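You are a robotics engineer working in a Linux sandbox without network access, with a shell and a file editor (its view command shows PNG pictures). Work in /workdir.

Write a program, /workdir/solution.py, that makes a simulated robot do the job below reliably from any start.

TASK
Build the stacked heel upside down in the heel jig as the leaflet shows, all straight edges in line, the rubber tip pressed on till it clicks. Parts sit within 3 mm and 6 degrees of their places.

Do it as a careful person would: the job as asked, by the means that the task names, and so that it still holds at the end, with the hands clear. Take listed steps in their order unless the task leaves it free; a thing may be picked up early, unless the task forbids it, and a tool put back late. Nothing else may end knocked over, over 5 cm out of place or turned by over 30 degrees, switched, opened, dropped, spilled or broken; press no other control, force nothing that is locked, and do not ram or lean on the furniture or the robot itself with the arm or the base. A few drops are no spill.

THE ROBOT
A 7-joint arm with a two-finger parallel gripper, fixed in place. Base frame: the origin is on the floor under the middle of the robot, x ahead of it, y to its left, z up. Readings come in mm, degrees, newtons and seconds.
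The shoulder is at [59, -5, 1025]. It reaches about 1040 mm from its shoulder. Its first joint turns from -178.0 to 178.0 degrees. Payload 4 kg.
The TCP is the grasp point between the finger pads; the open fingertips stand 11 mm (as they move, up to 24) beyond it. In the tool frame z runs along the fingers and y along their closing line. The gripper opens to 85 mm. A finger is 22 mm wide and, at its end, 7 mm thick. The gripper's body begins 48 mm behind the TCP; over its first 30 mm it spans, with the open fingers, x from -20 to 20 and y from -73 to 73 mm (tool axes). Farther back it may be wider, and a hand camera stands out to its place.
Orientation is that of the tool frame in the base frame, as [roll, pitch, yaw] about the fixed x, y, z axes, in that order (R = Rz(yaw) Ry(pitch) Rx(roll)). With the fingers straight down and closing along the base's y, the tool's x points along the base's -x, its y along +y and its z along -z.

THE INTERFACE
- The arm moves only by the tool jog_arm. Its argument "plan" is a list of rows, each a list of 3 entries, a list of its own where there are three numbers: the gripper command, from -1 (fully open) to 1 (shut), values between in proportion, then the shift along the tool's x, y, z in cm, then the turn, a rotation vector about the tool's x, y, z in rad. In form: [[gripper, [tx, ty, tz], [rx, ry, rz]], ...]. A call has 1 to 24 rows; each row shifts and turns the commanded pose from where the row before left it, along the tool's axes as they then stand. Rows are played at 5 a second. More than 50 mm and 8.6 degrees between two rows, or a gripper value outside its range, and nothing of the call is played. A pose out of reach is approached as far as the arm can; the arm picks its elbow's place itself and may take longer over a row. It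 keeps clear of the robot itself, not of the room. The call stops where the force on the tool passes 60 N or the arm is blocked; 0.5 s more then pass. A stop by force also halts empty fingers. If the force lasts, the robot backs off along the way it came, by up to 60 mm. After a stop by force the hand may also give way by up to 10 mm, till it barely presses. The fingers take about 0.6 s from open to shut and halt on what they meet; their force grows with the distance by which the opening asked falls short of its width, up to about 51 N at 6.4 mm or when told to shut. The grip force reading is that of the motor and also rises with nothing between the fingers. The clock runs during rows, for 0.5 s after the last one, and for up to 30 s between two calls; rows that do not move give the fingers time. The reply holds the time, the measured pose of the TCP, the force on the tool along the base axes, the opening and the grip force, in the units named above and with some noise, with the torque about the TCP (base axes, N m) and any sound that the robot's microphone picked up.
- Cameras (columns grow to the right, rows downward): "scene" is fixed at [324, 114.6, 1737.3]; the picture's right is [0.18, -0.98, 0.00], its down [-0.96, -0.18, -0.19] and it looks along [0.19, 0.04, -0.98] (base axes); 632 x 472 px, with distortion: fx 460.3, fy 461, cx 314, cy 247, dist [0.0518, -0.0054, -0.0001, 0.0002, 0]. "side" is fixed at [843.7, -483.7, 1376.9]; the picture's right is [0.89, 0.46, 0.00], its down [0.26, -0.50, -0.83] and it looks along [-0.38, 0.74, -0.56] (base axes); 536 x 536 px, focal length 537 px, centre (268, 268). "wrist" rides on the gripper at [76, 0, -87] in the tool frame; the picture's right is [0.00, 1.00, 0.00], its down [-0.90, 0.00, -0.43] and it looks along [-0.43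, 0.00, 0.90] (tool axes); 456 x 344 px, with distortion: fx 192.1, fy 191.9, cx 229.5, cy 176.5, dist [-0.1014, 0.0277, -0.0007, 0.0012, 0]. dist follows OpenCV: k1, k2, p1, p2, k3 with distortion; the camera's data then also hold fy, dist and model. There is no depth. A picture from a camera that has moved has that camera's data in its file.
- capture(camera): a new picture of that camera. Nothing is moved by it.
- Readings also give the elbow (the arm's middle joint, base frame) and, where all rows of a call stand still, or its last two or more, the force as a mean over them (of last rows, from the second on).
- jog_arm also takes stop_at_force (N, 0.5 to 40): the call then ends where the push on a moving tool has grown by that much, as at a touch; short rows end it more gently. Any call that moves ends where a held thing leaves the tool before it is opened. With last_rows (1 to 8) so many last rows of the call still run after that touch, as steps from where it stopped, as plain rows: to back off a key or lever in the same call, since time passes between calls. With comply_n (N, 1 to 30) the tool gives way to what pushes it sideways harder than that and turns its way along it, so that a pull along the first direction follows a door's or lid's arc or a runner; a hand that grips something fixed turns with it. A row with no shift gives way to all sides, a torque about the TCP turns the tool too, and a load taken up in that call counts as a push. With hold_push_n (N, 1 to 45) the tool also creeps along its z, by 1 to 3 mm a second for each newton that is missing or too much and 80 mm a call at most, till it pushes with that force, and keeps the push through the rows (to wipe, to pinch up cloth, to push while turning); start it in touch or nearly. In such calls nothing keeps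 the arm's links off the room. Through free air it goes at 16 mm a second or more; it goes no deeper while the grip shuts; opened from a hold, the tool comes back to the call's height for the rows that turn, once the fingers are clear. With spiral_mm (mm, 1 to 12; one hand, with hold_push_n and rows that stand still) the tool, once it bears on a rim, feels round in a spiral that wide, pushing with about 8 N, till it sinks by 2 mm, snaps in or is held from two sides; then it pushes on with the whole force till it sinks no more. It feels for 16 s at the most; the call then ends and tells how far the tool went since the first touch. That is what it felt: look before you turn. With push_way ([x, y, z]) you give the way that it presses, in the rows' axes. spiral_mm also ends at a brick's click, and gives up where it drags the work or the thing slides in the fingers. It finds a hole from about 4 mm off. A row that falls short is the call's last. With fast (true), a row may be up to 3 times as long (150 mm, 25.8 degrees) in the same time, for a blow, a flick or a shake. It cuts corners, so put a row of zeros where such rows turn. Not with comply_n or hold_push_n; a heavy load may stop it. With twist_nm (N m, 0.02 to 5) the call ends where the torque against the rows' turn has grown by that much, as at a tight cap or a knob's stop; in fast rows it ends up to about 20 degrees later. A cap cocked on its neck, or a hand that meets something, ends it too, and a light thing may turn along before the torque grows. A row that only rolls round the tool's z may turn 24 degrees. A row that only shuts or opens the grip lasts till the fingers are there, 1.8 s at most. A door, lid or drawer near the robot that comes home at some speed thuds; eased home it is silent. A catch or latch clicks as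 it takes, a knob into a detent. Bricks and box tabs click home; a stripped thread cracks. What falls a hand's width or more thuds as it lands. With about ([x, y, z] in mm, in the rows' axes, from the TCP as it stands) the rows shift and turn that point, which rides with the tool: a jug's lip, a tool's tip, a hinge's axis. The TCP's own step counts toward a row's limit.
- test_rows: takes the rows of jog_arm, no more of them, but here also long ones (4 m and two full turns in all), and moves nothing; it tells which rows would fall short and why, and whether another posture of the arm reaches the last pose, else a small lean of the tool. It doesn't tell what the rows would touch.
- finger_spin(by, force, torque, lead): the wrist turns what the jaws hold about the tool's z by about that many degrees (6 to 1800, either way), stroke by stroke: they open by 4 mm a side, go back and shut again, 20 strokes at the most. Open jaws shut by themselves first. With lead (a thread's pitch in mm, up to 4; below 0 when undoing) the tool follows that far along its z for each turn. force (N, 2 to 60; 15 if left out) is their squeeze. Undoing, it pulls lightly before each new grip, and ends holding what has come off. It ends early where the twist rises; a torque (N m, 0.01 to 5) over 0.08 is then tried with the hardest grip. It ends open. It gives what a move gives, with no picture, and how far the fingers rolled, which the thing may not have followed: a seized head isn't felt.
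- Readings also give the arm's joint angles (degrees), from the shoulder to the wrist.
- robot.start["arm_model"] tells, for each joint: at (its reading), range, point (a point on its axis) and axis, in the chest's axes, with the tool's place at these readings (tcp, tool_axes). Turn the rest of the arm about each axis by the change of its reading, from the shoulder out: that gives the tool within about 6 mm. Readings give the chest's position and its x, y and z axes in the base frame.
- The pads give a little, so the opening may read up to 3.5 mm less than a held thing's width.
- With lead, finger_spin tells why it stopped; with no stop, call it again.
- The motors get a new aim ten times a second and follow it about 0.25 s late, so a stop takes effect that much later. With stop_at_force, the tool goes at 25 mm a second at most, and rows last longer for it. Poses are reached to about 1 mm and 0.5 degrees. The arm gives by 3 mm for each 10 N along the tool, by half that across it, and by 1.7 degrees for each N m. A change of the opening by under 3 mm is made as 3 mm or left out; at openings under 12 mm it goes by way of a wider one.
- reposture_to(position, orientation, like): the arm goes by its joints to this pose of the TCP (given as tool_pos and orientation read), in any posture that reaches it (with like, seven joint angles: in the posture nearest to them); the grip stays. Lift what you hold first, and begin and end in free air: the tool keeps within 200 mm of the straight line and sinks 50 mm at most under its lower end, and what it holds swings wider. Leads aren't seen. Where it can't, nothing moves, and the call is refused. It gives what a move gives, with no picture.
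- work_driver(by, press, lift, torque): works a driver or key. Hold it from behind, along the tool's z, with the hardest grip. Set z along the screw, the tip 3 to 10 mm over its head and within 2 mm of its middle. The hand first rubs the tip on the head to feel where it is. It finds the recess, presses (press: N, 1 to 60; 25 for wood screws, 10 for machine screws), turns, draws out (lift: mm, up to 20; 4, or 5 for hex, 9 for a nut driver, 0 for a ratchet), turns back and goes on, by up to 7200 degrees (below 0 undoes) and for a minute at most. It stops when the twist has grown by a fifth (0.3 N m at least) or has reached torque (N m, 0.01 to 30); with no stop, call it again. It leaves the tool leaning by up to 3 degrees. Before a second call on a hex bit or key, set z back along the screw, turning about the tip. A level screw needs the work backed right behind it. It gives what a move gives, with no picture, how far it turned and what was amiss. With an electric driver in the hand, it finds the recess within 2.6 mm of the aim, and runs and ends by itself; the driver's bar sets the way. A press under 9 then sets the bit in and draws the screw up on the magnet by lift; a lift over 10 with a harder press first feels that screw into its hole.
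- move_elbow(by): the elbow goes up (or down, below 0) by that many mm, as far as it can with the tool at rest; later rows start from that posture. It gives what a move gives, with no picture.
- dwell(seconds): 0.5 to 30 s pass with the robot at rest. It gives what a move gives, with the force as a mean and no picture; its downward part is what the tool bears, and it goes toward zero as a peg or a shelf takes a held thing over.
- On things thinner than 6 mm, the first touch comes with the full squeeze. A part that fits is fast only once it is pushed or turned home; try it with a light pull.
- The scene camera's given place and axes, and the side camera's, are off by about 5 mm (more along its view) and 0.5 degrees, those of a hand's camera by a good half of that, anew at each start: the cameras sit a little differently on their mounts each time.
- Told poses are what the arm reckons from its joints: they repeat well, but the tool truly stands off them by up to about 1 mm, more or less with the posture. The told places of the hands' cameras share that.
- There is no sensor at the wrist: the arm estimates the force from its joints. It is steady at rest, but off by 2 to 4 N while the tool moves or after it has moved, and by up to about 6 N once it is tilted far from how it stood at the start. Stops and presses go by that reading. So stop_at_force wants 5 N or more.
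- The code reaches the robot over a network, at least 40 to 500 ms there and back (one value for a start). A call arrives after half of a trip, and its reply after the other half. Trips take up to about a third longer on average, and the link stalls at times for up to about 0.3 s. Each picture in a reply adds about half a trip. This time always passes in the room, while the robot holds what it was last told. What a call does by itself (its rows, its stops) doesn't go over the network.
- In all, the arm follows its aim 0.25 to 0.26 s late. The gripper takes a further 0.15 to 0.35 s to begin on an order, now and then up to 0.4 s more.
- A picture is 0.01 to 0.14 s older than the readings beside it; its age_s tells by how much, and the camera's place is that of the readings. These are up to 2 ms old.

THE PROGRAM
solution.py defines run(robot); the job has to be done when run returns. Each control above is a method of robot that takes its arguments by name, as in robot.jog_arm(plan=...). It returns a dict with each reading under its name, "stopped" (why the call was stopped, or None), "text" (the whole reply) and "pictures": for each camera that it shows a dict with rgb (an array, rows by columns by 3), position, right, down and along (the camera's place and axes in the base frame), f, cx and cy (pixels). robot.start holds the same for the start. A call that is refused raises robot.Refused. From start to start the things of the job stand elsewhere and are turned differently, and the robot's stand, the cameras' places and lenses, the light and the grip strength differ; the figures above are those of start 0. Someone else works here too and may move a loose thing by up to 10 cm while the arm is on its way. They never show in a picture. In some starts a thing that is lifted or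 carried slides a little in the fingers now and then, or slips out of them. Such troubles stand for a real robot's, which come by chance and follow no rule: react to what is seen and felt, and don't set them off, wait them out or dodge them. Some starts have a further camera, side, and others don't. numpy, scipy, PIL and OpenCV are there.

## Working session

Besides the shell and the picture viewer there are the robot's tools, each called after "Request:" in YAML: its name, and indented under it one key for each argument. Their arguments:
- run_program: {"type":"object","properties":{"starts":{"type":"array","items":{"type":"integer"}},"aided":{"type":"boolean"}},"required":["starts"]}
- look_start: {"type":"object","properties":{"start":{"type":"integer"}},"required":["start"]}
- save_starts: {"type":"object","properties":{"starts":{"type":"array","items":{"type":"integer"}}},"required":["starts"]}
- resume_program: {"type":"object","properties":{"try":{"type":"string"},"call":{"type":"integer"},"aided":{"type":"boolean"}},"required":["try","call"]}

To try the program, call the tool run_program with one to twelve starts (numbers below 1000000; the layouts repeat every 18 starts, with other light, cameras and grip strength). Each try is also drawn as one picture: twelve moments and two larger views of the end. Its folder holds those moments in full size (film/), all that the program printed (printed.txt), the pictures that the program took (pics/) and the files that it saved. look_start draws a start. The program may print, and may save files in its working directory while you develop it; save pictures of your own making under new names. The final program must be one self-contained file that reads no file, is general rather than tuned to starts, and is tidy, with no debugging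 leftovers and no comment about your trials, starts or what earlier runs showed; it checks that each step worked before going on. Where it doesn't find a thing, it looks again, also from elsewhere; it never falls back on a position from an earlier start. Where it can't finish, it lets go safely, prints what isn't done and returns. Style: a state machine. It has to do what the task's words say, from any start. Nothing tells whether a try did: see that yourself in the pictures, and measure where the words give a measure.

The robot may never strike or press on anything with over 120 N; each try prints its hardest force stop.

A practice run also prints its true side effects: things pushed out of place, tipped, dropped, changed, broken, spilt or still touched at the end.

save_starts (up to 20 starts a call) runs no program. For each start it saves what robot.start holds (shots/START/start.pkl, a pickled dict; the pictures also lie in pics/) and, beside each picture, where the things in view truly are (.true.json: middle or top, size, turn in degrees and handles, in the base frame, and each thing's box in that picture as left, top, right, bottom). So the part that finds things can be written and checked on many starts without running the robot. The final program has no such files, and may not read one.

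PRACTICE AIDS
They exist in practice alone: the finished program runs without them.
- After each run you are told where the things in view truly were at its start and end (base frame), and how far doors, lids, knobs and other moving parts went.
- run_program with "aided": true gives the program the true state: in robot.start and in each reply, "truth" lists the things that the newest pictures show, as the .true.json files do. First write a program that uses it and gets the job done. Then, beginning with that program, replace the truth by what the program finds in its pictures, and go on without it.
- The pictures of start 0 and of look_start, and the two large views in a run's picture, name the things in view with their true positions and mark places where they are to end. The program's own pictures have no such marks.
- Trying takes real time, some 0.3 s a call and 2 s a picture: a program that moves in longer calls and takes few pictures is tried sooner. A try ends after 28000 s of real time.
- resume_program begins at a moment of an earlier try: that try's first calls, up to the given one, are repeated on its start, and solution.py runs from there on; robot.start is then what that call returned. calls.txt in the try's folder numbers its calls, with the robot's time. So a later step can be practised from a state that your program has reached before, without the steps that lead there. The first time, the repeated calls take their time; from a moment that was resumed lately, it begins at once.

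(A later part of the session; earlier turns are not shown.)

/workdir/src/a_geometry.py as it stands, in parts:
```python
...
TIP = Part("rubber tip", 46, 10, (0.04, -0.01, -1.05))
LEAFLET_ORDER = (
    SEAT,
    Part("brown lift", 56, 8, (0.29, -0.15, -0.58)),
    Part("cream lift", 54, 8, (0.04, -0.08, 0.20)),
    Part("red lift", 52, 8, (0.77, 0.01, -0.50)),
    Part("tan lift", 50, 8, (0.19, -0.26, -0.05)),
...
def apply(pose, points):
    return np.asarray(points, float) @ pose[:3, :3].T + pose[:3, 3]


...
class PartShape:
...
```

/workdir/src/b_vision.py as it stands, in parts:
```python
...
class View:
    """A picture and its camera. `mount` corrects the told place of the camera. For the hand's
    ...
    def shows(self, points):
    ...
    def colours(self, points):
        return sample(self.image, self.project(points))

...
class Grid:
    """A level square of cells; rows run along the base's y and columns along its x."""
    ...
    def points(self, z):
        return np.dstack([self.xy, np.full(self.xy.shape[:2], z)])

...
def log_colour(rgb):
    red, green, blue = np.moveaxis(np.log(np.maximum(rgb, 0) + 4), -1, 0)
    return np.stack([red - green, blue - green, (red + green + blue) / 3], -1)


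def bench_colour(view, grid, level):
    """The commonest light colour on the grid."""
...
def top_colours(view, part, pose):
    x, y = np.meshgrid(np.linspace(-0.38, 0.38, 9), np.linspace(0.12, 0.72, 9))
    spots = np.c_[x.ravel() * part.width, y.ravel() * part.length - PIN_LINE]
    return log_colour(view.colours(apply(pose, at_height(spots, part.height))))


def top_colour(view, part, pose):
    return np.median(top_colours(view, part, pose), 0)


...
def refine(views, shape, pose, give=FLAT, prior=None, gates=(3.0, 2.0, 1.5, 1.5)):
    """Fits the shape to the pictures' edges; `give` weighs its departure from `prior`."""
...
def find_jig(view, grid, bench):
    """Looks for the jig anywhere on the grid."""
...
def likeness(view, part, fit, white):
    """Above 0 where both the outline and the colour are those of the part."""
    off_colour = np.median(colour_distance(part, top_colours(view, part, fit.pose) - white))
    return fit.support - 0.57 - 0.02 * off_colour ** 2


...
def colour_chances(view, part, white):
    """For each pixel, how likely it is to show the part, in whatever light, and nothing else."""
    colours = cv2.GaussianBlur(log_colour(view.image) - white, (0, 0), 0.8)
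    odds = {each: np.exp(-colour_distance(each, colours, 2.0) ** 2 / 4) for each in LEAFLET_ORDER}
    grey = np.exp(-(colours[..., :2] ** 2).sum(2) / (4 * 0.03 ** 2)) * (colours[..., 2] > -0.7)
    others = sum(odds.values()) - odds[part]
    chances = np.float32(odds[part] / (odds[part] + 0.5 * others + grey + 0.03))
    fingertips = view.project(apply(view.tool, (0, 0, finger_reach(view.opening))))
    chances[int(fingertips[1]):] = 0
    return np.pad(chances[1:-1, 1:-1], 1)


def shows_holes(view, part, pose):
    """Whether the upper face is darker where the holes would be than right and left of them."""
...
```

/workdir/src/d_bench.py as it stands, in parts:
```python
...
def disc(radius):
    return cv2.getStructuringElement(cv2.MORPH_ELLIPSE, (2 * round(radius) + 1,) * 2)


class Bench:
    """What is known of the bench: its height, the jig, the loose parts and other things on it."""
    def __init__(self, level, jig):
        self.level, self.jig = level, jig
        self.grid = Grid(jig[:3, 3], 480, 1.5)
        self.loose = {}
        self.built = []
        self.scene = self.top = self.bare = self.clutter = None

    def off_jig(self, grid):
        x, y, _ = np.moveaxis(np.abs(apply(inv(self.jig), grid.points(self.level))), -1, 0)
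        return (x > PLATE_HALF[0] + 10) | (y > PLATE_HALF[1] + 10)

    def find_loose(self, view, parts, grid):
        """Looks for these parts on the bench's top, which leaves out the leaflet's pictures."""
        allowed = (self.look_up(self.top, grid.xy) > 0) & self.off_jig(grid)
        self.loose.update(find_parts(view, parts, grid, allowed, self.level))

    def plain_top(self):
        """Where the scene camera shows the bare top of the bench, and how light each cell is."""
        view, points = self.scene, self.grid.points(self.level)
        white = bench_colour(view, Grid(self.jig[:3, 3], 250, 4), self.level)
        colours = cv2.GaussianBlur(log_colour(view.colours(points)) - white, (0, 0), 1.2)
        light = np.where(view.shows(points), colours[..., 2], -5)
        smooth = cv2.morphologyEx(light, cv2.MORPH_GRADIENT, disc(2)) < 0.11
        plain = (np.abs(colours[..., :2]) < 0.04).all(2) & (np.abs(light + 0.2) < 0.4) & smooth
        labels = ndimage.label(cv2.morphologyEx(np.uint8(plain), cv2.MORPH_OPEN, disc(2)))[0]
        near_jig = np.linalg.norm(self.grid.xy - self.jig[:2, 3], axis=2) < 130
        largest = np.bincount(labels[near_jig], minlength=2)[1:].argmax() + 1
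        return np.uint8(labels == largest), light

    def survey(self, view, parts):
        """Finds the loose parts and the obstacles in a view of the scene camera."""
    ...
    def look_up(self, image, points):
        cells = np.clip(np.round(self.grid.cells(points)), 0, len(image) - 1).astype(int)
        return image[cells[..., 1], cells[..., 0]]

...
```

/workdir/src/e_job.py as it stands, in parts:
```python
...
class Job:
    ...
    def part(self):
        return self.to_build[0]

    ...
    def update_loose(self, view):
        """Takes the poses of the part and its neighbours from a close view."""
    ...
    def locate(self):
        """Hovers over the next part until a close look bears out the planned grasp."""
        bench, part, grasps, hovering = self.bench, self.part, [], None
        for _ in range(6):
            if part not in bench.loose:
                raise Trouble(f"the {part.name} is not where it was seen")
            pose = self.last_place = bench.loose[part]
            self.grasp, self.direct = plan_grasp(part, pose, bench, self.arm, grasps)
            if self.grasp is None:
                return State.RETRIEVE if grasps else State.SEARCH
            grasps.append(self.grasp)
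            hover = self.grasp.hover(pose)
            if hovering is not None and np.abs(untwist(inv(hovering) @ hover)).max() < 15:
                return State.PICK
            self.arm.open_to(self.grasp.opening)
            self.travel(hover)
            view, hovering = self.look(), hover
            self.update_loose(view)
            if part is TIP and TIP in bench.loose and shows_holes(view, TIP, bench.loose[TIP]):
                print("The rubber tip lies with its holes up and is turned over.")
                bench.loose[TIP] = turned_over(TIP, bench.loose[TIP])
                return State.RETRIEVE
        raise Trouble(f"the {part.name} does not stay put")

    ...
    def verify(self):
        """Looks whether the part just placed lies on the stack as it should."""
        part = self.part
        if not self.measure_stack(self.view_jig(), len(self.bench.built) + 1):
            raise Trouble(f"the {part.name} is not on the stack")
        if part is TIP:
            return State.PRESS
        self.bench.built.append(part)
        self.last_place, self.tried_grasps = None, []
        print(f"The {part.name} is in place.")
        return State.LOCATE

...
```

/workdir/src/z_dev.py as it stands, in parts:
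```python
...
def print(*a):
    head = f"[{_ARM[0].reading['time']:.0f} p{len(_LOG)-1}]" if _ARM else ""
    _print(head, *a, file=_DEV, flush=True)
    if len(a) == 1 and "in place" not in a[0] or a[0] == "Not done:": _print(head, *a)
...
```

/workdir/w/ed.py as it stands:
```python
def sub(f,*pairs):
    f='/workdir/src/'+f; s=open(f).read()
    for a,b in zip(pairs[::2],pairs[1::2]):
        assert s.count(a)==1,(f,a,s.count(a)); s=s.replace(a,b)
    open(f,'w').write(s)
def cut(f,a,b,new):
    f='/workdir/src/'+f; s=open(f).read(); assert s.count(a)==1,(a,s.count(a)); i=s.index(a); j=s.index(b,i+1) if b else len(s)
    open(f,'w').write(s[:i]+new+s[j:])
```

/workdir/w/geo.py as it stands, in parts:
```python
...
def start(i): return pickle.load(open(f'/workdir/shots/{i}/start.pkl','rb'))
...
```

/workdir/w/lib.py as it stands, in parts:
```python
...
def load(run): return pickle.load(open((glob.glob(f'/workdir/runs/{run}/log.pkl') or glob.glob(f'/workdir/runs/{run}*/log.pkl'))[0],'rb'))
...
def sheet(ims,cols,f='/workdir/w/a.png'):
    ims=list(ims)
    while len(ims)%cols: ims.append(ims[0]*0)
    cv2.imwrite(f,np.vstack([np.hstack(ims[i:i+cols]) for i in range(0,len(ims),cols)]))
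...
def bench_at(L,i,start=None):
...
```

```bash
cd /workdir && cat src/z_dev.py build.sh w/lib.py w/t16.py w/t14.py; ls; ls tries 2>/dev/null | tail
```

```text
import pickle
np.set_printoptions(suppress=True, precision=2)
_run, _LOG, _print = run, [], print
_ARM = []; _PURE = []; _LIMIT = [1300]
MOST_TROUBLES = 8
_DEV = open("dev.txt", "w")
def print(*a):
    head = f"[{_ARM[0].reading['time']:.0f} p{len(_LOG)-1}]" if _ARM else ""
    _print(head, *a, file=_DEV, flush=True)
    if len(a) == 1 and "in place" not in a[0] or a[0] == "Not done:": _print(head, *a)
_init = Arm.__init__
def _new_init(self, robot):
    _init(self, robot); _ARM.append(self); _PURE.append(self.aim); jog = robot.jog_arm
    def spy(plan, **k):
        for _, t, r in plan: _PURE[0] = _PURE[0] @ twist(np.r_[np.array(t) * 10, np.degrees(r)])
        return jog(plan=plan, **k)
    robot.jog_arm = spy
Arm.__init__ = _new_init
_take = Arm.take
def _new_take(self, reply):
    extra = {k: str(v)[:90] for k, v in reply.items() if k not in ('tool_pos','orientation','contact_force','moment','opening','grasp_force','time','stopped','text','truth','pictures','joint angles','elbow','mean force',"joints allow a turn about the tool's z of",'chest position','chest axes') and 'changed by as much' not in str(v)}
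    if extra: print("   !", extra, reply['tool_pos'], reply['opening'], reply['joint angles'])
    _take(self, reply)
Arm.take = _new_take
_JOB = []
_jinit = Job.__init__
def _new_jinit(self, robot):
    _jinit(self, robot); _JOB.append(self)
Job.__init__ = _new_jinit
def _picture(self, camera):
    self.rest()
    r = self.robot.capture(camera=camera)
    if self.reading['time'] > _LIMIT[0]: raise SystemExit("too long")
    import inspect
    j = _JOB[0]
    _LOG.append(dict(pic=r["pictures"][camera], camera=camera, state={k: v for k, v in self.reading.items() if k != 'pictures'}, truth=r.get("truth"),
        tag=[f.function for f in inspect.stack()[1:5] if f.function not in ('look', 'run', 'view_jig')][0], mount=j.mount, aim=self.aim, pure=_PURE[0], held=j.held, pins=j.pins,
        built=len(j.bench.built) if j.bench else 0, level=j.bench and j.bench.level, jig=j.bench and j.bench.jig,
        loose=j.bench and {p.width: q for p, q in j.bench.loose.items()}))
    return r["pictures"][camera]
Arm.picture = _picture
_N = [0]
_recover = Job.recover
def _new_recover(self):
    robot, self.arm.robot = self.arm.robot, None
    reading, self.arm.reading = self.arm.reading, None
    _N[0] += 1
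    if _N[0] < 4 and self.bench and self.to_build:
        d = dict(self.__dict__, arm=dict(self.arm.__dict__), grasp=None, time=reading['time'], bench=dict(self.bench.__dict__, scene=None, grid=self.bench.grid.corner + 480, built=len(self.bench.built), loose={p.width: q for p, q in self.bench.loose.items()}))
        pickle.dump(d, open(f"job{_N[0]}.pkl", "wb"))
    self.arm.robot, self.arm.reading = robot, reading
    return _recover(self)
Job.recover = _new_recover
def run(robot):
    try:
        _run(robot)
    finally:
        pickle.dump(_LOG, open("log.pkl", "wb")); _DEV.close()
#!/bin/bash
cd /workdir
if [ "$1" = final ]; then cat src/[a-y]_*.py | grep -v '# DEV$' > solution.py; else cat src/*.py ${1:+w/$1.py} > solution.py; fi
python -c "import ast;ast.parse(open('solution.py').read())" && wc -l solution.py
import sys,glob,pickle,time
exec(''.join(open(f).read() for f in sorted(glob.glob('/workdir/src/[a-y]_*.py'))))
np.set_printoptions(suppress=True,precision=2,linewidth=150)
cv2.setNumThreads(1)
PW={p.width:p for p in LEAFLET_ORDER}
def load(run): return pickle.load(open((glob.glob(f'/workdir/runs/{run}/log.pkl') or glob.glob(f'/workdir/runs/{run}*/log.pkl'))[0],'rb'))
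def view(e):
    s=e['state']
    if e['camera']!='wrist': return View(e['pic'])
    return View(e['pic'],e['mount'],make_pose(s['tool_pos'],s['orientation']),s['opening'])
def draw(v,items=(),zoom=3,box=None,text=''):
    im=cv2.resize(np.clip(v.image,0,255).astype(np.uint8)[...,::-1],None,fx=zoom,fy=zoom,interpolation=cv2.INTER_CUBIC)
    for shape,pose in items:
        pts,edges,n,w,found=match_edges(v,shape,pose,1.5)
        if not len(pts): continue
        px=v.project(apply(pose,pts)); ok=found&(abs(((px-edges)*n).sum(1))<.8)
        for q,o in zip((px+.5)*zoom-.5,ok): cv2.circle(im,tuple(np.round(q).astype(int)),1,(0,255,0) if o else (0,0,255),-1)
    if box: im=im[box[1]*zoom:box[3]*zoom,box[0]*zoom:box[2]*zoom].copy()
    cv2.putText(im,text,(5,18),0,.55,(0,255,255),1); return im
def sheet(ims,cols,f='/workdir/w/a.png'):
    ims=list(ims)
    while len(ims)%cols: ims.append(ims[0]*0)
    cv2.imwrite(f,np.vstack([np.hstack(ims[i:i+cols]) for i in range(0,len(ims),cols)]))
def tr(e,w): return [(t['centre'],t['yaw'],t['tilt']) for t in e['truth'] or [] if 'heel' in t['name'] and t['size'][0]==w]
def views(L):
    W=[e for e in L if e['camera']=='wrist']
    ps=[inv(make_pose(e['state']['tool_pos'],e['state']['orientation']))@View(e['pic']).told for e in W]
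    cam=ps[0]@twist(np.mean([untwist(inv(ps[0])@p) for p in ps],0))
    def f(i):
        v=view(L[i])
        if L[i]['camera']=='wrist': v.tool=v.told@inv(cam)
        return v
    return f
def truth(e,w):
    t=[t for t in e['truth'] or [] if 'heel' in t['name'] and t['size'][0]==w]
    return t[0] if t else None
class FakeRobot:
    def __init__(s): s.start=pickle.load(open('/workdir/shots/0/start.pkl','rb'))
def bench_at(L,i,start=None):
    e=L[i]; b=Bench(e['level'],e['jig']); k=max(j for j in range(i+1) if L[j]['camera']=='scene')
    j0=find_jig(View(L[0]['pic']),Grid(View(L[0]['pic']).eye,850,3),BENCH_HEIGHT)
    v=View(L[k]['pic']); v.pose=shifted(v.told,e['jig'][:3,3]-j0[:3,3]); b.scene=v
    b.built=list(LEAFLET_ORDER[:e['built']]); b.loose={PW[w]:q for w,q in L[min(i+1,len(L)-1)]['loose'].items()}
    r=FakeRobot()
    if start is not None: r.start=pickle.load(open(f'/workdir/shots/{start}/start.pkl','rb'))
    return b,Arm(r)
exec(open('w/lib.py').read())
import json
def spread(view,part,pose):
    x, y = np.meshgrid(np.linspace(-0.38, 0.38, 9), np.linspace(0.12, 0.72, 9))
    spots = np.c_[x.ravel() * part.width, y.ravel() * part.length - PIN_LINE]
    c=log_colour(view.colours(apply(pose, at_height(spots, part.height))))
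    return np.median(np.abs(c-np.median(c,0)),0)
R={p:[] for p in LEAFLET_ORDER}
for s in range(0,58,2):
    st=pickle.load(open(f'shots/{s}/start.pkl','rb')); T=json.load(open(glob.glob(f'shots/{s}/pics/*scene*.true.json')[0]))['things']
    v=View(st['pictures']['scene']); jig=find_jig(v,Grid(v.eye,850,3),740)
    b=Bench(740,jig); b.survey(v,LEAFLET_ORDER); white=bench_colour(v,b.grid,740)
    for p,q in b.loose.items():
        t=[t['centre'] for t in T if 'heel' in t['name'] and t['size'][0]==p.width]
        f=refine([v],PartShape(p),q); r=np.r_[spread(v,p,q),f.support,likeness(v,p,f,white)]
        if not t or np.hypot(*(apply(q,p.middle)[:2]-t[0][:2]))>25: print('ghost',s,p.name,r)
        else: R[p].append(r)
for p,r in R.items(): print(p.name,len(r),np.max(r,0).round(3),np.min(r,0)[3:])
L=load('021_start10'); b,arm=bench_at(L,35,10); p=LEAFLET_ORDER[2]; f=refine([b.scene],PartShape(p),b.loose[p]); print(spread(b.scene,p,b.loose[p]),f.support,likeness(b.scene,p,f,bench_colour(b.scene,b.grid,740)))
exec(open('w/lib.py').read())
L=load('027_start70'); b,arm=bench_at(L,1,16); b.loose={}; b.built=[]; b.survey(b.scene,LEAFLET_ORDER); v=b.scene; white=bench_colour(v,b.grid,740)
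print({p.name:q[:2,3] for p,q in b.loose.items()}); print({w:q[:2,3] for w,q in L[-1]['loose'].items()})
p=LEAFLET_ORDER[2]
for q in (b.loose.get(p),L[-1]['loose'].get(54),make_pose((473,402,740),(0,0,132))@make_pose(-p.middle)):
    if q is not None:
        f=track(v,PartShape(p),q,5,(-3,0,3)); print(f.pose[:2,3],f.support,likeness(v,p,f,white),top_colour(v,p,f.pose)-white)
sc=np.uint8(np.clip(b.scene.colours(b.grid.points(740)),0,255))[...,::-1].copy()
sc[cv2.morphologyEx(b.top,cv2.MORPH_GRADIENT,disc(1))>0]=(0,255,0)
for w,q in L[2]['loose'].items():
    for c in b.grid.cells(apply(q,part_points(PW[w]))).astype(int): sc[min(c[1],640),min(c[0],640)]=(255,0,255)
cv2.imwrite('w/a.png',cv2.resize(sc,None,fx=1.5,fy=1.5))
build.sh
pics
runs
shots
solution.py
src
start0
w
```

```bash
cd /workdir && cat > w/t18.py <<'EOF'
exec(open('w/lib.py').read())
L=load('027_start70'); b,arm=bench_at(L,1,16); b.loose={}; b.built=[]; b.survey(b.scene,LEAFLET_ORDER); v=b.scene
white=bench_colour(v,Grid(b.jig[:3,3],250,4),740); print(white, np.exp(white[2])-4)
for xy in ((473,402+12),(700,650),(560,300)):
    print(xy, v.colours(np.array([[*xy,748.]])))
sc=np.uint8(np.clip(b.scene.colours(b.grid.points(740)),0,255))[...,::-1].copy()
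pl,light=b.plain_top()
cl=cv2.applyColorMap(np.uint8(np.clip(b.clutter,0,255)),cv2.COLORMAP_JET)
sheet([sc,np.dstack([pl*255]*3),cl,np.dstack([np.uint8(np.clip(light*500+128,0,255))]*3)],2)
EOF
python w/t18.py
```

```text
[ 0.03 -0.1   5.4 ] 217.58366
(473, 414) [[256.49 256.34 241.41]]
(700, 650) [[253.66 241.51 214.8 ]]
(560, 300) [[228.75 220.76 199.51]]
```

View /workdir/w/a.png

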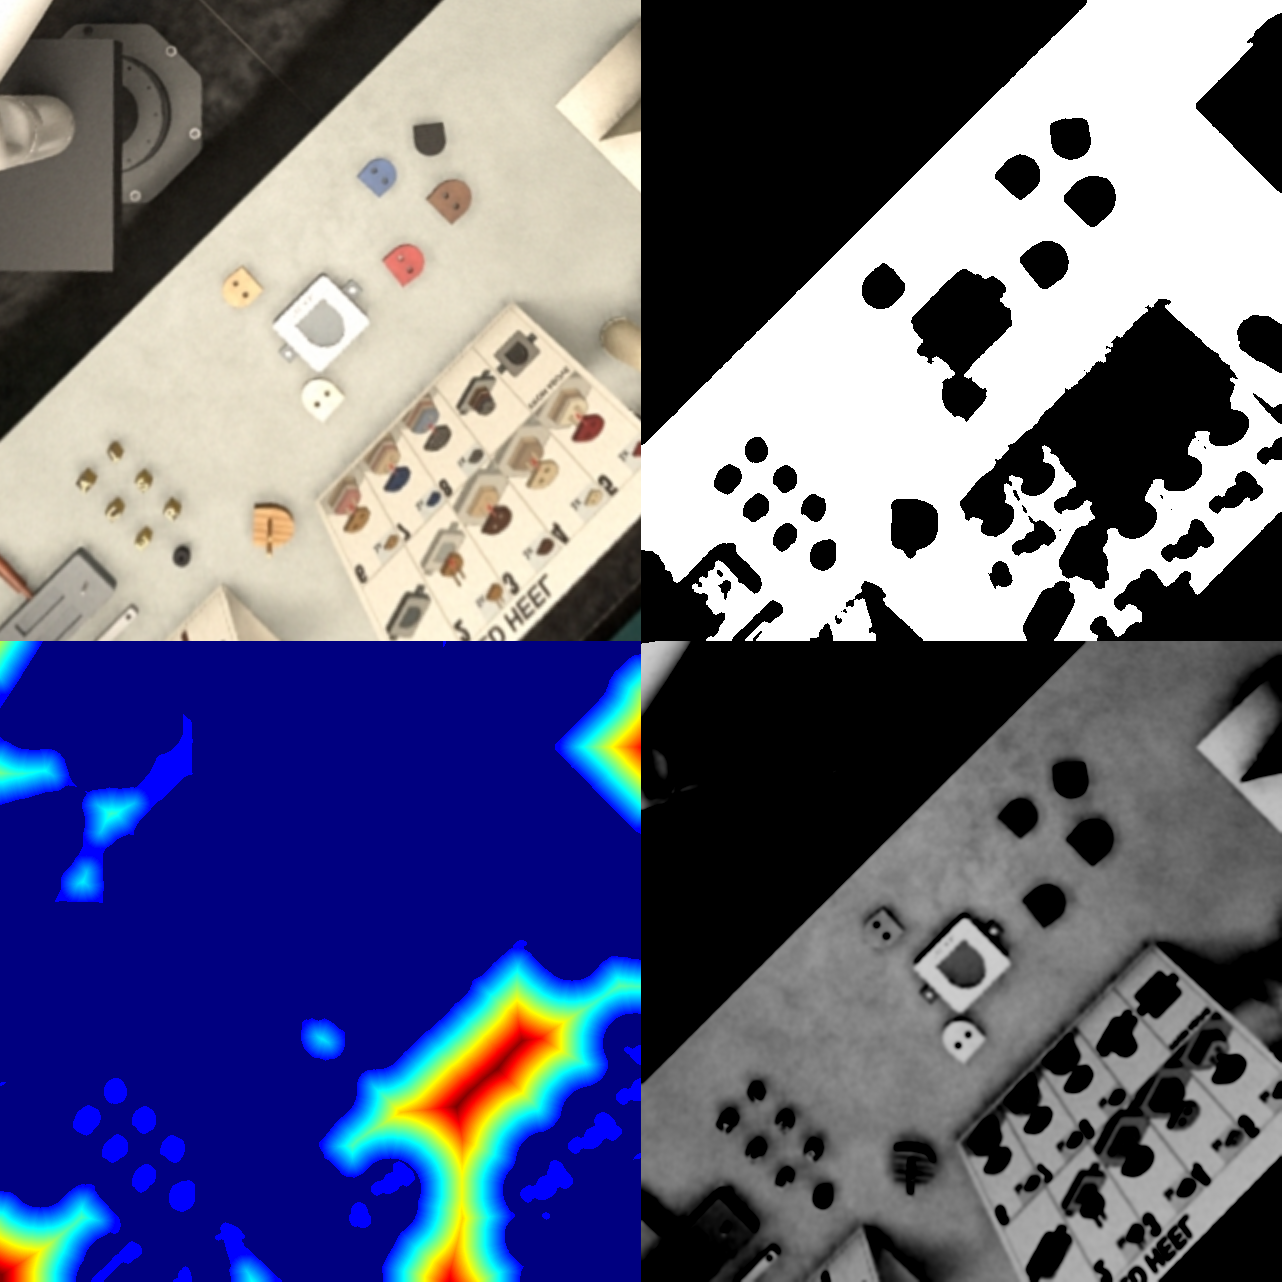

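```bash
cd /workdir && cp -r src w/src_bak3 && cat > w/scenes.py <<'EOF'
exec(open('w/lib.py').read())
S=[]
for f in sorted(glob.glob('runs/*/log.pkl')):
    name=f.split('/')[1]
    if int(name[:3])<12: continue
    try: L=pickle.load(open(f,'rb'))
    except Exception as ex: print(name,ex); continue
    if L and L[0]['camera']=='scene' and L[0]['built']==0 and L[0]['truth']:
        S.append((name,L[0]['pic'],L[0]['truth']))
D={n.split('start')[1]:(n,p,t) for n,p,t in S}
out=[]
for k,(n,p,t) in sorted(D.items(),key=lambda x:int(x[0].split('_')[0])):
    v=View(p); jig=find_jig(v,Grid(v.eye,850,3),740); out.append((n,p,t,jig))
pickle.dump(out,open('w/scenes.pkl','wb')); print(len(out),[o[0] for o in out]); print(out[0][2])
EOF
time python w/scenes.py
```

```text
30 ['023_start0', '026_start1', '025_start2', '016_start3', '025_start4', '019_start5', '026_start6', '026_start7', '026_start8', '026_start9', '025_start10', '026_start11', '018_start12', '021_start13', '015_start14', '021_start15', '025_start16', '021_start17', '027_start60', '027_start61', '027_start62', '027_start63', '027_start64', '027_start65', '027_start66', '027_start67', '027_start68', '027_start69', '027_start70', '027_start71']
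[{'name': 'heel seat', 'centre': [362.0, 278.0, 769.0], 'size': [58.0, 60.0, 58.0], 'yaw': -5.0, 'tilt': 0, 'foot_top_z': [740.0, 798.0]}, {'name': 'heel lift', 'centre': [770.0, 224.0, 744.0], 'size': [56.0, 58.0, 8.0], 'yaw': 130.0, 'tilt': 0, 'foot_top_z': [740.0, 748.0]}, {'name': 'heel lift', 'centre': [448.0, 183.0, 744.0], 'size': [54.0, 56.0, 8.0], 'yaw': 66.0, 'tilt': 0, 'foot_top_z': [740.0, 748.0]}, {'name': 'heel lift', 'centre': [539.0, 138.0, 744.0], 'size': [52.0, 54.0, 8.0], 'yaw': 128.0, 'tilt': 0, 'foot_top_z': [740.0, 748.0]}, {'name': 'heel lift', 'centre': [581.0, 49.0, 744.0], 'size': [50.0, 52.0, 8.0], 'yaw': 113.0, 'tilt': 0, 'foot_top_z': [740.0, 748.0]}, {'name': 'heel lift', 'centre': [665.0, 123.0, 744.0], 'size': [48.0, 50.0, 8.0], 'yaw': -148.0, 'tilt': 0, 'foot_top_z': [740.0, 748.0]}, {'name': 'rubber heel tip', 'centre': [741.0, 82.0, 745.0], 'size': [46.0, 48.0, 10.0], 'yaw': 45.0, 'tilt': 0, 'foot_top_z': [740.0, 750.0]}]
real	1m12.134s
user	1m8.877s
sys	0m1.944s
```

```bash
cd /workdir && cat > w/scenes2.py <<'EOF'
exec(open('w/lib.py').read())
import json
out=pickle.load(open('w/scenes.pkl','rb'))[:30]
for s in range(18,58):
    st=pickle.load(open(f'shots/{s}/start.pkl','rb')); T=json.load(open(glob.glob(f'shots/{s}/pics/*scene*.true.json')[0]))['things']
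    v=View(st['pictures']['scene']); jig=find_jig(v,Grid(v.eye,850,3),740)
    if jig is not None: out.append((f'shot{s}',st['pictures']['scene'],T,jig))
pickle.dump(out,open('w/scenes.pkl','wb')); print(len(out))
EOF
python w/scenes2.py; cat > w/t19.py <<'EOF'
exec(open('w/lib.py').read())
S=pickle.load(open('w/scenes.pkl','rb'))
def plain(self,new):
    view, points = self.scene, self.grid.points(self.level)
    white = bench_colour(view, Grid(self.jig[:3, 3], 250, 4), self.level)
    colours = cv2.GaussianBlur(log_colour(view.colours(points)) - white, (0, 0), 1.2)
    light = np.where(view.shows(points), colours[..., 2], -5)
    g=cv2.morphologyEx(light, cv2.MORPH_GRADIENT, disc(2))
    smooth = g < (np.interp(light,(-0.08,0.02),(0.11,0.05)) if new else 0.11)
    plain = (np.abs(colours[..., :2]) < 0.04).all(2) & (np.abs(light + 0.2) < 0.4) & smooth
    labels = ndimage.label(cv2.morphologyEx(np.uint8(plain), cv2.MORPH_OPEN, disc(2)))[0]
    near_jig = np.linalg.norm(self.grid.xy - self.jig[:2, 3], axis=2) < 130
    largest = np.bincount(labels[near_jig], minlength=2)[1:].argmax() + 1
    return np.uint8(labels == largest), light, g, white
R=[]
for n,p,t,jig in S:
    b=Bench(740,jig); b.scene=View(p)
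    a,l,g,w=plain(b,0); c=plain(b,1)[0]
    core=cv2.erode(a,disc(8))>0
    print(n,round(np.exp(w[2])),np.percentile(g[core],[50,99]).round(3).tolist(),np.percentile(l[core],[1,99]),int(a.sum()-c.sum()))
    sc=np.uint8(np.clip(b.scene.colours(b.grid.points(740)),0,255))[...,::-1].copy()
    sc[(a>0)&(c==0)]=(0,0,255); sc[c>0]=sc[c>0]*[.6,1,.6]
    cv2.putText(sc,n,(5,25),0,.9,(0,255,255),2)
    R.append((int(a.sum()-c.sum()),cv2.resize(sc,None,fx=.6,fy=.6,interpolation=cv2.INTER_AREA)))
R.sort(key=lambda r:-r[0]); sheet([r[1] for r in R[:12]],4)
EOF
python w/t19.py
```

```text
70
023_start0 177 [0.009, 0.037] [-0.16  0.06] 1196
026_start1 189 [0.011, 0.037] [-0.17  0.06] 1666
025_start2 188 [0.012, 0.046] [-0.2   0.05] 1427
016_start3 220 [0.008, 0.052] [-0.23  0.05] 17361
025_start4 167 [0.013, 0.04] [-0.15  0.05] 1036
019_start5 173 [0.01, 0.04] [-0.2   0.05] 1234
026_start6 189 [0.01, 0.041] [-0.3   0.06] 1045
026_start7 147 [0.009, 0.036] [-0.18  0.08] 2057
026_start8 179 [0.011, 0.038] [-0.14  0.05] 1794
026_start9 192 [0.014, 0.039] [-0.14  0.04] 1137
025_start10 189 [0.008, 0.043] [-0.15  0.05] 1298
026_start11 175 [0.009, 0.039] [-0.15  0.04] 1140
018_start12 189 [0.011, 0.039] [-0.18  0.05] 2280
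021_start13 96 [0.022, 0.051] [-0.16  0.05] 1668
015_start14 189 [0.012, 0.043] [-0.21  0.04] 1163
021_start15 180 [0.009, 0.042] [-0.22  0.04] 1043
025_start16 188 [0.009, 0.044] [-0.21  0.04] 1195
021_start17 200 [0.014, 0.038] [-0.15  0.11] 20107
027_start60 192 [0.01, 0.045] [-0.2   0.04] 1134
027_start61 194 [0.009, 0.036] [-0.15  0.07] 1391
027_start62 194 [0.01, 0.044] [-0.23  0.04] 1013
027_start63 176 [0.011, 0.038] [-0.17  0.04] 1293
027_start64 160 [0.008, 0.036] [-0.11  0.04] 824
027_start65 178 [0.01, 0.04] [-0.2   0.05] 1347
027_start66 189 [0.011, 0.041] [-0.2   0.04] 817
027_start67 135 [0.015, 0.045] [-0.19  0.05] 1606
027_start68 211 [0.011, 0.044] [-0.22  0.04] 1034
027_start69 165 [0.011, 0.04] [-0.2   0.04] 1094
027_start70 222 [0.01, 0.062] [-0.23  0.09] 27254
027_start71 170 [0.014, 0.048] [-0.18  0.05] 1437
shot18 177 [0.009, 0.06] [-0.22  0.05] 3998
shot19 172 [0.008, 0.039] [-0.19  0.04] 1334
shot20 187 [0.008, 0.041] [-0.23  0.04] 1325
shot21 156 [0.016, 0.044] [-0.2   0.05] 1259
shot22 183 [0.014, 0.042] [-0.13  0.05] 1255
shot23 202 [0.011, 0.044] [-0.22  0.06] 5159
shot24 158 [0.01, 0.061] [-0.2   0.06] 3468
shot25 159 [0.011, 0.036] [-0.19  0.1 ] 3242
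shot26 217 [0.012, 0.064] [-0.19  0.12] 32044
shot27 178 [0.011, 0.052] [-0.22  0.05] 7845
shot28 188 [0.01, 0.042] [-0.25  0.04] 892
shot29 168 [0.009, 0.043] [-0.24  0.05] 1772
shot30 193 [0.009, 0.043] [-0.22  0.04] 2213
shot31 179 [0.009, 0.04] [-0.24  0.04] 1153
shot32 223 [0.012, 0.047] [-0.22  0.06] 2865
shot33 171 [0.01, 0.064] [-0.27  0.06] 4316
shot34 162 [0.015, 0.042] [-0.29  0.04] 1732
shot35 153 [0.009, 0.039] [-0.16  0.08] 1920
shot36 193 [0.012, 0.041] [-0.15  0.1 ] 3243
shot37 175 [0.008, 0.036] [-0.15  0.06] 1144
shot38 177 [0.008, 0.041] [-0.24  0.06] 1796
shot39 181 [0.011, 0.045] [-0.19  0.06] 1134
shot40 174 [0.008, 0.046] [-0.15  0.09] 3911
shot41 183 [0.014, 0.056] [-0.21  0.08] 8834
shot42 163 [0.012, 0.053] [-0.2   0.06] 3248
shot43 244 [0.011, 0.055] [-0.25  0.04] 6526
shot44 221 [0.009, 0.038] [-0.13  0.06] 16157
shot45 199 [0.012, 0.053] [-0.36  0.11] 18059
shot46 182 [0.009, 0.046] [-0.2   0.07] 2219
shot47 200 [0.012, 0.048] [-0.15  0.05] 6071
shot48 168 [0.012, 0.041] [-0.14  0.08] 3813
shot49 207 [0.011, 0.037] [-0.19  0.04] 5312
shot50 188 [0.013, 0.044] [-0.17  0.05] 1131
shot51 173 [0.013, 0.038] [-0.2   0.06] 1324
shot52 190 [0.014, 0.047] [-0.2   0.05] 1155
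shot53 194 [0.01, 0.041] [-0.19  0.05] 1160
shot54 209 [0.013, 0.044] [-0.26  0.04] 1237
shot55 207 [0.008, 0.036] [-0.2   0.06] 1594
shot56 176 [0.008, 0.046] [-0.17  0.13] 6982
shot57 178 [0.01, 0.04] [-0.17  0.05] 1188
```

View /workdir/w/a.png

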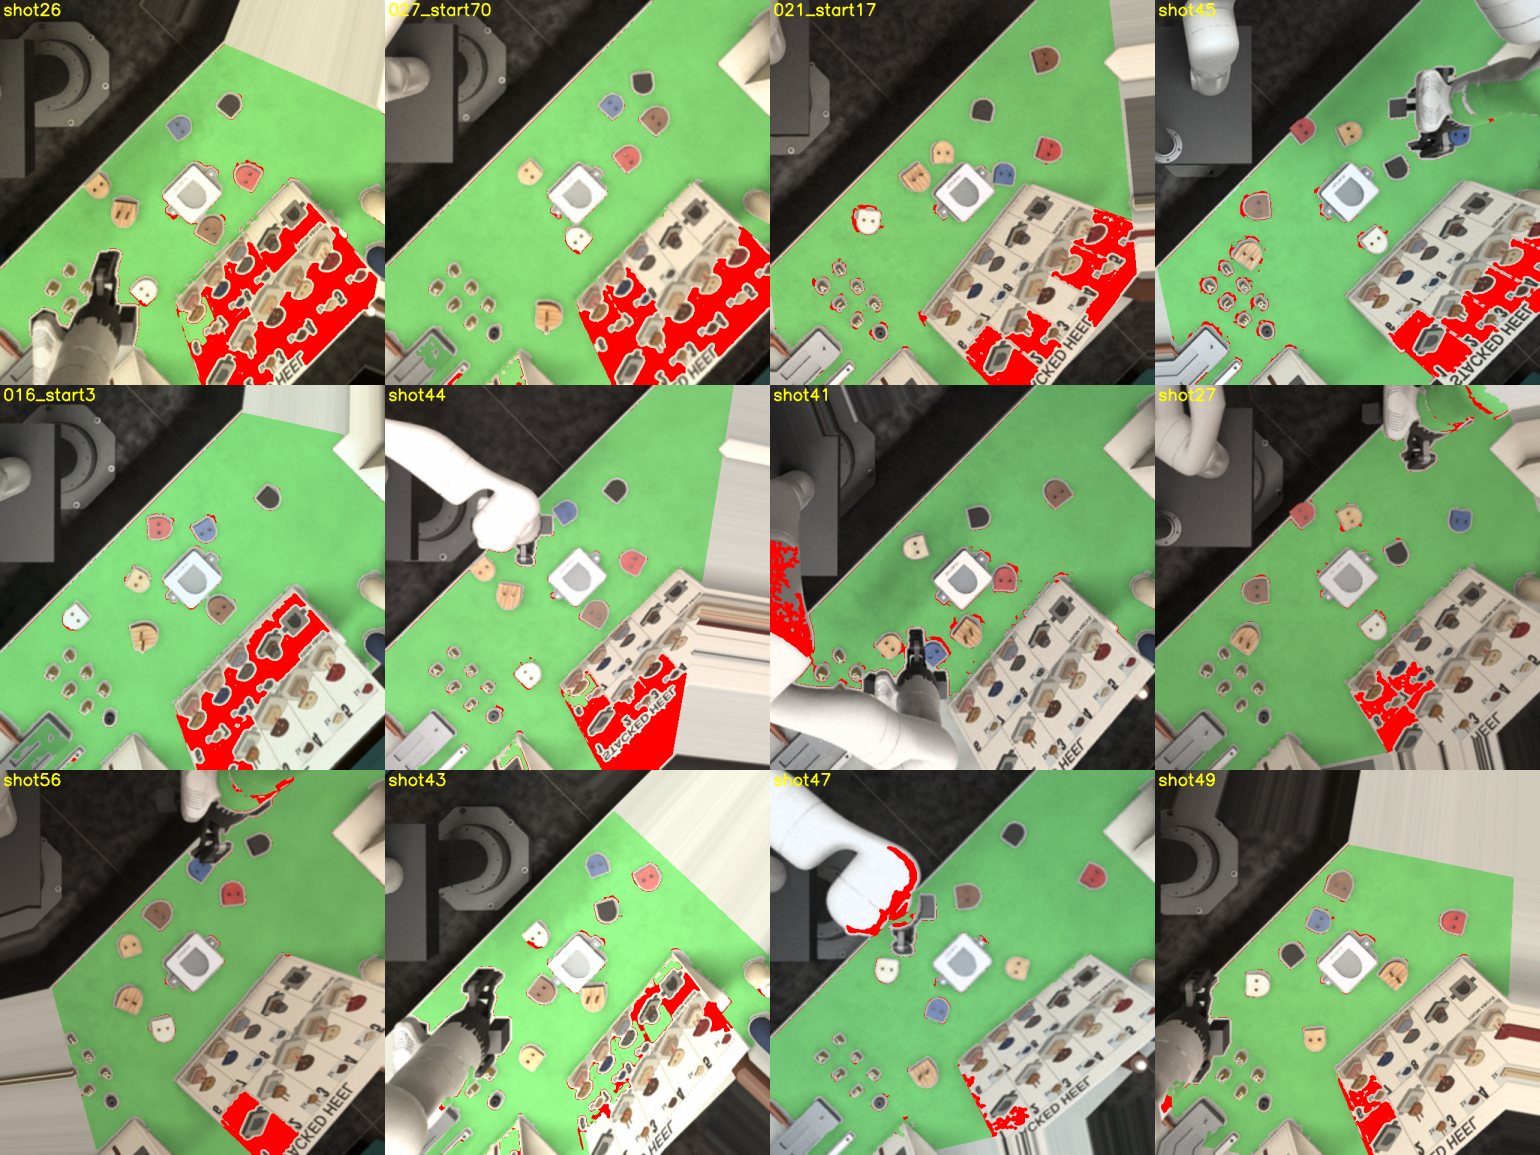

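```bash
cd /workdir && grep -n "colour_distance\|top_colour\|bench_colour" src/*.py | cut -c1-170; cat w/ed.py
```

```text
src/b_vision.py:111:def bench_colour(view, grid, level):
src/b_vision.py:122:def colour_distance(part, colour, shading=1.0):
src/b_vision.py:131:def top_colours(view, part, pose):
src/b_vision.py:137:def top_colour(view, part, pose):
src/b_vision.py:138:    return np.median(top_colours(view, part, pose), 0)
src/b_vision.py:288:    off_colour = np.median(colour_distance(part, top_colours(view, part, fit.pose) - white))
src/b_vision.py:294:    points, white = grid.points(level + 8), bench_colour(view, grid, level)
src/b_vision.py:303:        if colour_distance(part, top_colour(view, part, pose) - white) < 5:
src/b_vision.py:335:    odds = {each: np.exp(-colour_distance(each, colours, 2.0) ** 2 / 4) for each in LEAFLET_ORDER}
src/b_vision.py:358:        self.maps = [colour_chances(view, part, bench_colour(view, grid, level)) for view in views]
src/d_bench.py:39:        white = bench_colour(view, Grid(self.jig[:3, 3], 250, 4), self.level)
src/e_job.py:114:        white = bench_colour(view, Grid(centre[:3, 3], 150, 4), bench.level)
src/e_job.py:139:        white = bench_colour(view, Grid(self.pins[:3, 3], 150, 4), self.bench.level)
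src/e_job.py:140:        colour = top_colour(view, part, fit.pose) - white
src/e_job.py:141:        nearest = min(LEAFLET_ORDER[max(0, count - 2):count], key=lambda each: colour_distance(each, colour))
src/e_job.py:142:        print("top", untwist(inv(guess) @ fit.pose)[[0, 1, 5]], round(fit.support, 2), colour, round(colour_distance(part, colour), 1), nearest.name)  # 
def sub(f,*pairs):
    f='/workdir/src/'+f; s=open(f).read()
    for a,b in zip(pairs[::2],pairs[1::2]):
        assert s.count(a)==1,(f,a,s.count(a)); s=s.replace(a,b)
    open(f,'w').write(s)
def cut(f,a,b,new):
    f='/workdir/src/'+f; s=open(f).read(); assert s.count(a)==1,(a,s.count(a)); i=s.index(a); j=s.index(b,i+1) if b else len(s)
    open(f,'w').write(s[:i]+new+s[j:])
```

```bash
cd /workdir && cat > w/e1.py <<'EOF'
exec(open('w/ed.py').read())
cut('b_vision.py','def bench_colour(','def top_colours(','''def bench_colour(view, grid, level):
    """The commonest light colour on the grid, or in the picture if the grid is out of sight."""
    points = grid.points(level)
    colours = log_colour(view.colours(points))[view.shows(points)]
    if len(colours) < 50:
        colours = log_colour(view.image).reshape(-1, 3)
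    light = colours[colours[:, 2] > np.percentile(colours[:, 2], 90) - 0.7]
    light = light[::1 + len(light) // 4000]
    trials = light[::1 + len(light) // 150]
    alike = (np.abs(light - trials[:, None]) < [0.025, 0.025, 0.2]).all(2)
    return np.median(light[alike[alike.sum(1).argmax()]], 0)


def expected_colour(part, white):
    """How the part shows beside a bench of the colour `white`, within the camera's range."""
    red, blue, light = white + part.colour
    logs = np.array([red, 0, blue]) + light - (red + blue) / 3
    return log_colour(np.minimum(np.exp(logs) - 4, 255))


def colour_distance(part, colour, white, shading=1.0):
    """Gloss may pale a colour and shadow may darken it, but its hue stays."""
    strength = np.hypot(*part.colour[:2])
    way = np.array(part.colour[:2]) / strength
    off = colour - expected_colour(part, white)
    hue, light = off[..., :2], off[..., 2]
    return np.linalg.norm([hue @ way / (0.04 + 0.13 * strength), hue @ [-way[1], way[0]] / 0.035,
                           light / np.where(light > 0, 0.12, 0.28) / shading], axis=0)


''')
sub('b_vision.py',
 'top_colours(view, part, fit.pose) - white))','top_colours(view, part, fit.pose), white))',
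 'top_colour(view, part, pose) - white) < 5','top_colour(view, part, pose), white) < 5',
 '''    colours = cv2.GaussianBlur(log_colour(view.image) - white, (0, 0), 0.8)
    odds = {each: np.exp(-colour_distance(each, colours, 2.0) ** 2 / 4) for each in LEAFLET_ORDER}
    grey = np.exp(-(colours[..., :2] ** 2).sum(2) / (4 * 0.03 ** 2)) * (colours[..., 2] > -0.7)
''','''    colours = cv2.GaussianBlur(log_colour(view.image), (0, 0), 0.8)
    odds = {each: np.exp(-colour_distance(each, colours, white, 2.0) ** 2 / 4)
            for each in LEAFLET_ORDER}
    off = colours - white
    grey = np.exp(-(off[..., :2] ** 2).sum(2) / (4 * 0.03 ** 2)) * (off[..., 2] > -0.7)
''')
sub('e_job.py',
 '''        colour = top_colour(view, part, fit.pose) - white
        nearest = min(LEAFLET_ORDER[max(0, count - 2):count], key=lambda each: colour_distance(each, colour))
''','''        colour = top_colour(view, part, fit.pose)
        nearest = min(LEAFLET_ORDER[max(0, count - 2):count],
                      key=lambda each: colour_distance(each, colour, white))
''','colour, round(colour_distance(part, colour), 1)','colour - white, round(colour_distance(part, colour, white), 1)')
sub('d_bench.py',
 '''        smooth = cv2.morphologyEx(light, cv2.MORPH_GRADIENT, disc(2)) < 0.11
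        plain = (np.abs(colours[..., :2]) < 0.04).all(2) & (np.abs(light + 0.2) < 0.4) & smooth
        labels = ndimage.label(cv2.morphologyEx(np.uint8(plain), cv2.MORPH_OPEN, disc(2)))[0]
        near_jig = np.linalg.norm(self.grid.xy - self.jig[:2, 3], axis=2) < 130
        largest = np.bincount(labels[near_jig], minlength=2)[1:].argmax() + 1
        return np.uint8(labels == largest), light
''','''        step = cv2.morphologyEx(light, cv2.MORPH_GRADIENT, disc(2))
        alike = (np.abs(colours[..., :2]) < 0.04).all(2) & (np.abs(light + 0.2) < 0.4)
        faint = np.interp(light, (-0.08, 0.02), (0.11, 0.05))   # only shadows have soft edges
        plain, even = (cv2.morphologyEx(np.uint8(alike & (step < most)), cv2.MORPH_OPEN, disc(2))
                       for most in (0.11, faint))
        labels = ndimage.label(even)[0]
        near_jig = np.linalg.norm(self.grid.xy - self.jig[:2, 3], axis=2) < 130
        largest = np.bincount(labels[near_jig], minlength=2)[1:].argmax() + 1
        return plain & cv2.dilate(np.uint8(labels == largest), disc(4)), light
''',
 '''        self.loose = {}
        self.built = []
''','''        self.loose = {}
        self.built = []
        self.vacant = []                # places where a close look has not found the next part
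''',
 '''        allowed = (self.look_up(self.top, grid.xy) > 0) & self.off_jig(grid)
''','''        allowed = (self.look_up(self.top, grid.xy) > 0) & self.off_jig(grid)
        for place in self.vacant:
            allowed &= np.linalg.norm(grid.xy - place[:2], axis=2) > 15
''')
sub('e_job.py',
 '''            self.update_loose(view)
            if part is TIP and TIP in bench.loose and shows_holes(view, TIP, bench.loose[TIP]):
''','''            self.update_loose(view)
            if part not in bench.loose:
                bench.vacant.append(apply(pose, part.middle))
            elif part is TIP and shows_holes(view, TIP, bench.loose[TIP]):
''',
 '''        self.last_place, self.tried_grasps = None, []
''','''        self.last_place, self.tried_grasps, self.bench.vacant = None, [], []
''')
EOF
python w/e1.py
cat > w/t20.py <<'EOF'
exec(open('w/lib.py').read())
S=pickle.load(open('w/scenes.pkl','rb')); half=int(sys.argv[1]); ims=[]
R={p:[] for p in LEAFLET_ORDER}
for n,pic,T,jig in S[half::2]:
    v=View(pic); b=Bench(740,jig); b.survey(v,LEAFLET_ORDER); white=bench_colour(v,b.grid,740)
    for p in LEAFLET_ORDER:
        t=[t['centre'] for t in T if 'heel' in t['name'] and t['size'][0]==p.width]
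        q=b.loose.get(p)
        if q is None:
            if not n.startswith('shot'): print('missing',n,p.name,t)
            continue
        f=refine([v],PartShape(p),q); r=np.r_[f.support,likeness(v,p,f,white)]
        if not t or np.hypot(*(apply(q,p.middle)[:2]-t[0][:2]))>25: print('ghost',n,p.name,r,q[:2,3],t)
        else: R[p].append(r)
    sc=np.uint8(np.clip(b.scene.colours(b.grid.points(740)),0,255))[...,::-1].copy()
    cl=cv2.applyColorMap(np.uint8(np.clip(b.clutter,0,255)),cv2.COLORMAP_JET); m=b.clutter>0
    sc[m]=sc[m]*.5+cl[m]*.5; cv2.putText(sc,n,(5,25),0,.9,(0,255,255),2)
    cv2.imwrite(f'w/cl_{n}.png',cv2.resize(sc,None,fx=.6,fy=.6,interpolation=cv2.INTER_AREA))
for p,r in R.items(): print(p.name,len(r),np.median(r,0),np.min(r,0))
EOF
(python w/t20.py 0 > w/o0.txt & python w/t20.py 1 > w/o1.txt; wait); cat w/o0.txt w/o1.txt
python - <<'EOF'
exec(open('w/lib.py').read())
sheet([cv2.imread(f'w/cl_{n}.png') for n in 'shot26 027_start70 021_start17 shot45 016_start3 shot44 shot43 shot32 027_start68 021_start13 shot54 026_start6'.split()],4)
EOF
```

```text
heel seat 33 [0.86 0.26] [0.69 0.08]
brown lift 35 [0.93 0.32] [0.82 0.19]
cream lift 35 [0.89 0.3 ] [0.72 0.13]
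red lift 35 [0.96 0.33] [0.69 0.09]
tan lift 35 [0.82 0.25] [0.63 0.04]
blue lift 35 [0.93 0.33] [0.73 0.12]
rubber tip 35 [0.96 0.39] [0.96 0.38]
ghost 027_start63 heel seat [0.9  0.31] [126.71 437.55] [[155.0, 442.0, 769.0]]
heel seat 34 [0.86 0.25] [0.74 0.12]
brown lift 35 [0.93 0.33] [0.65 0.02]
cream lift 34 [0.88 0.3 ] [0.73 0.15]
red lift 34 [0.94 0.33] [0.82 0.22]
tan lift 35 [0.88 0.3 ] [0.7  0.11]
blue lift 35 [0.94 0.33] [0.78 0.13]
rubber tip 34 [0.96 0.39] [0.95 0.37]
```

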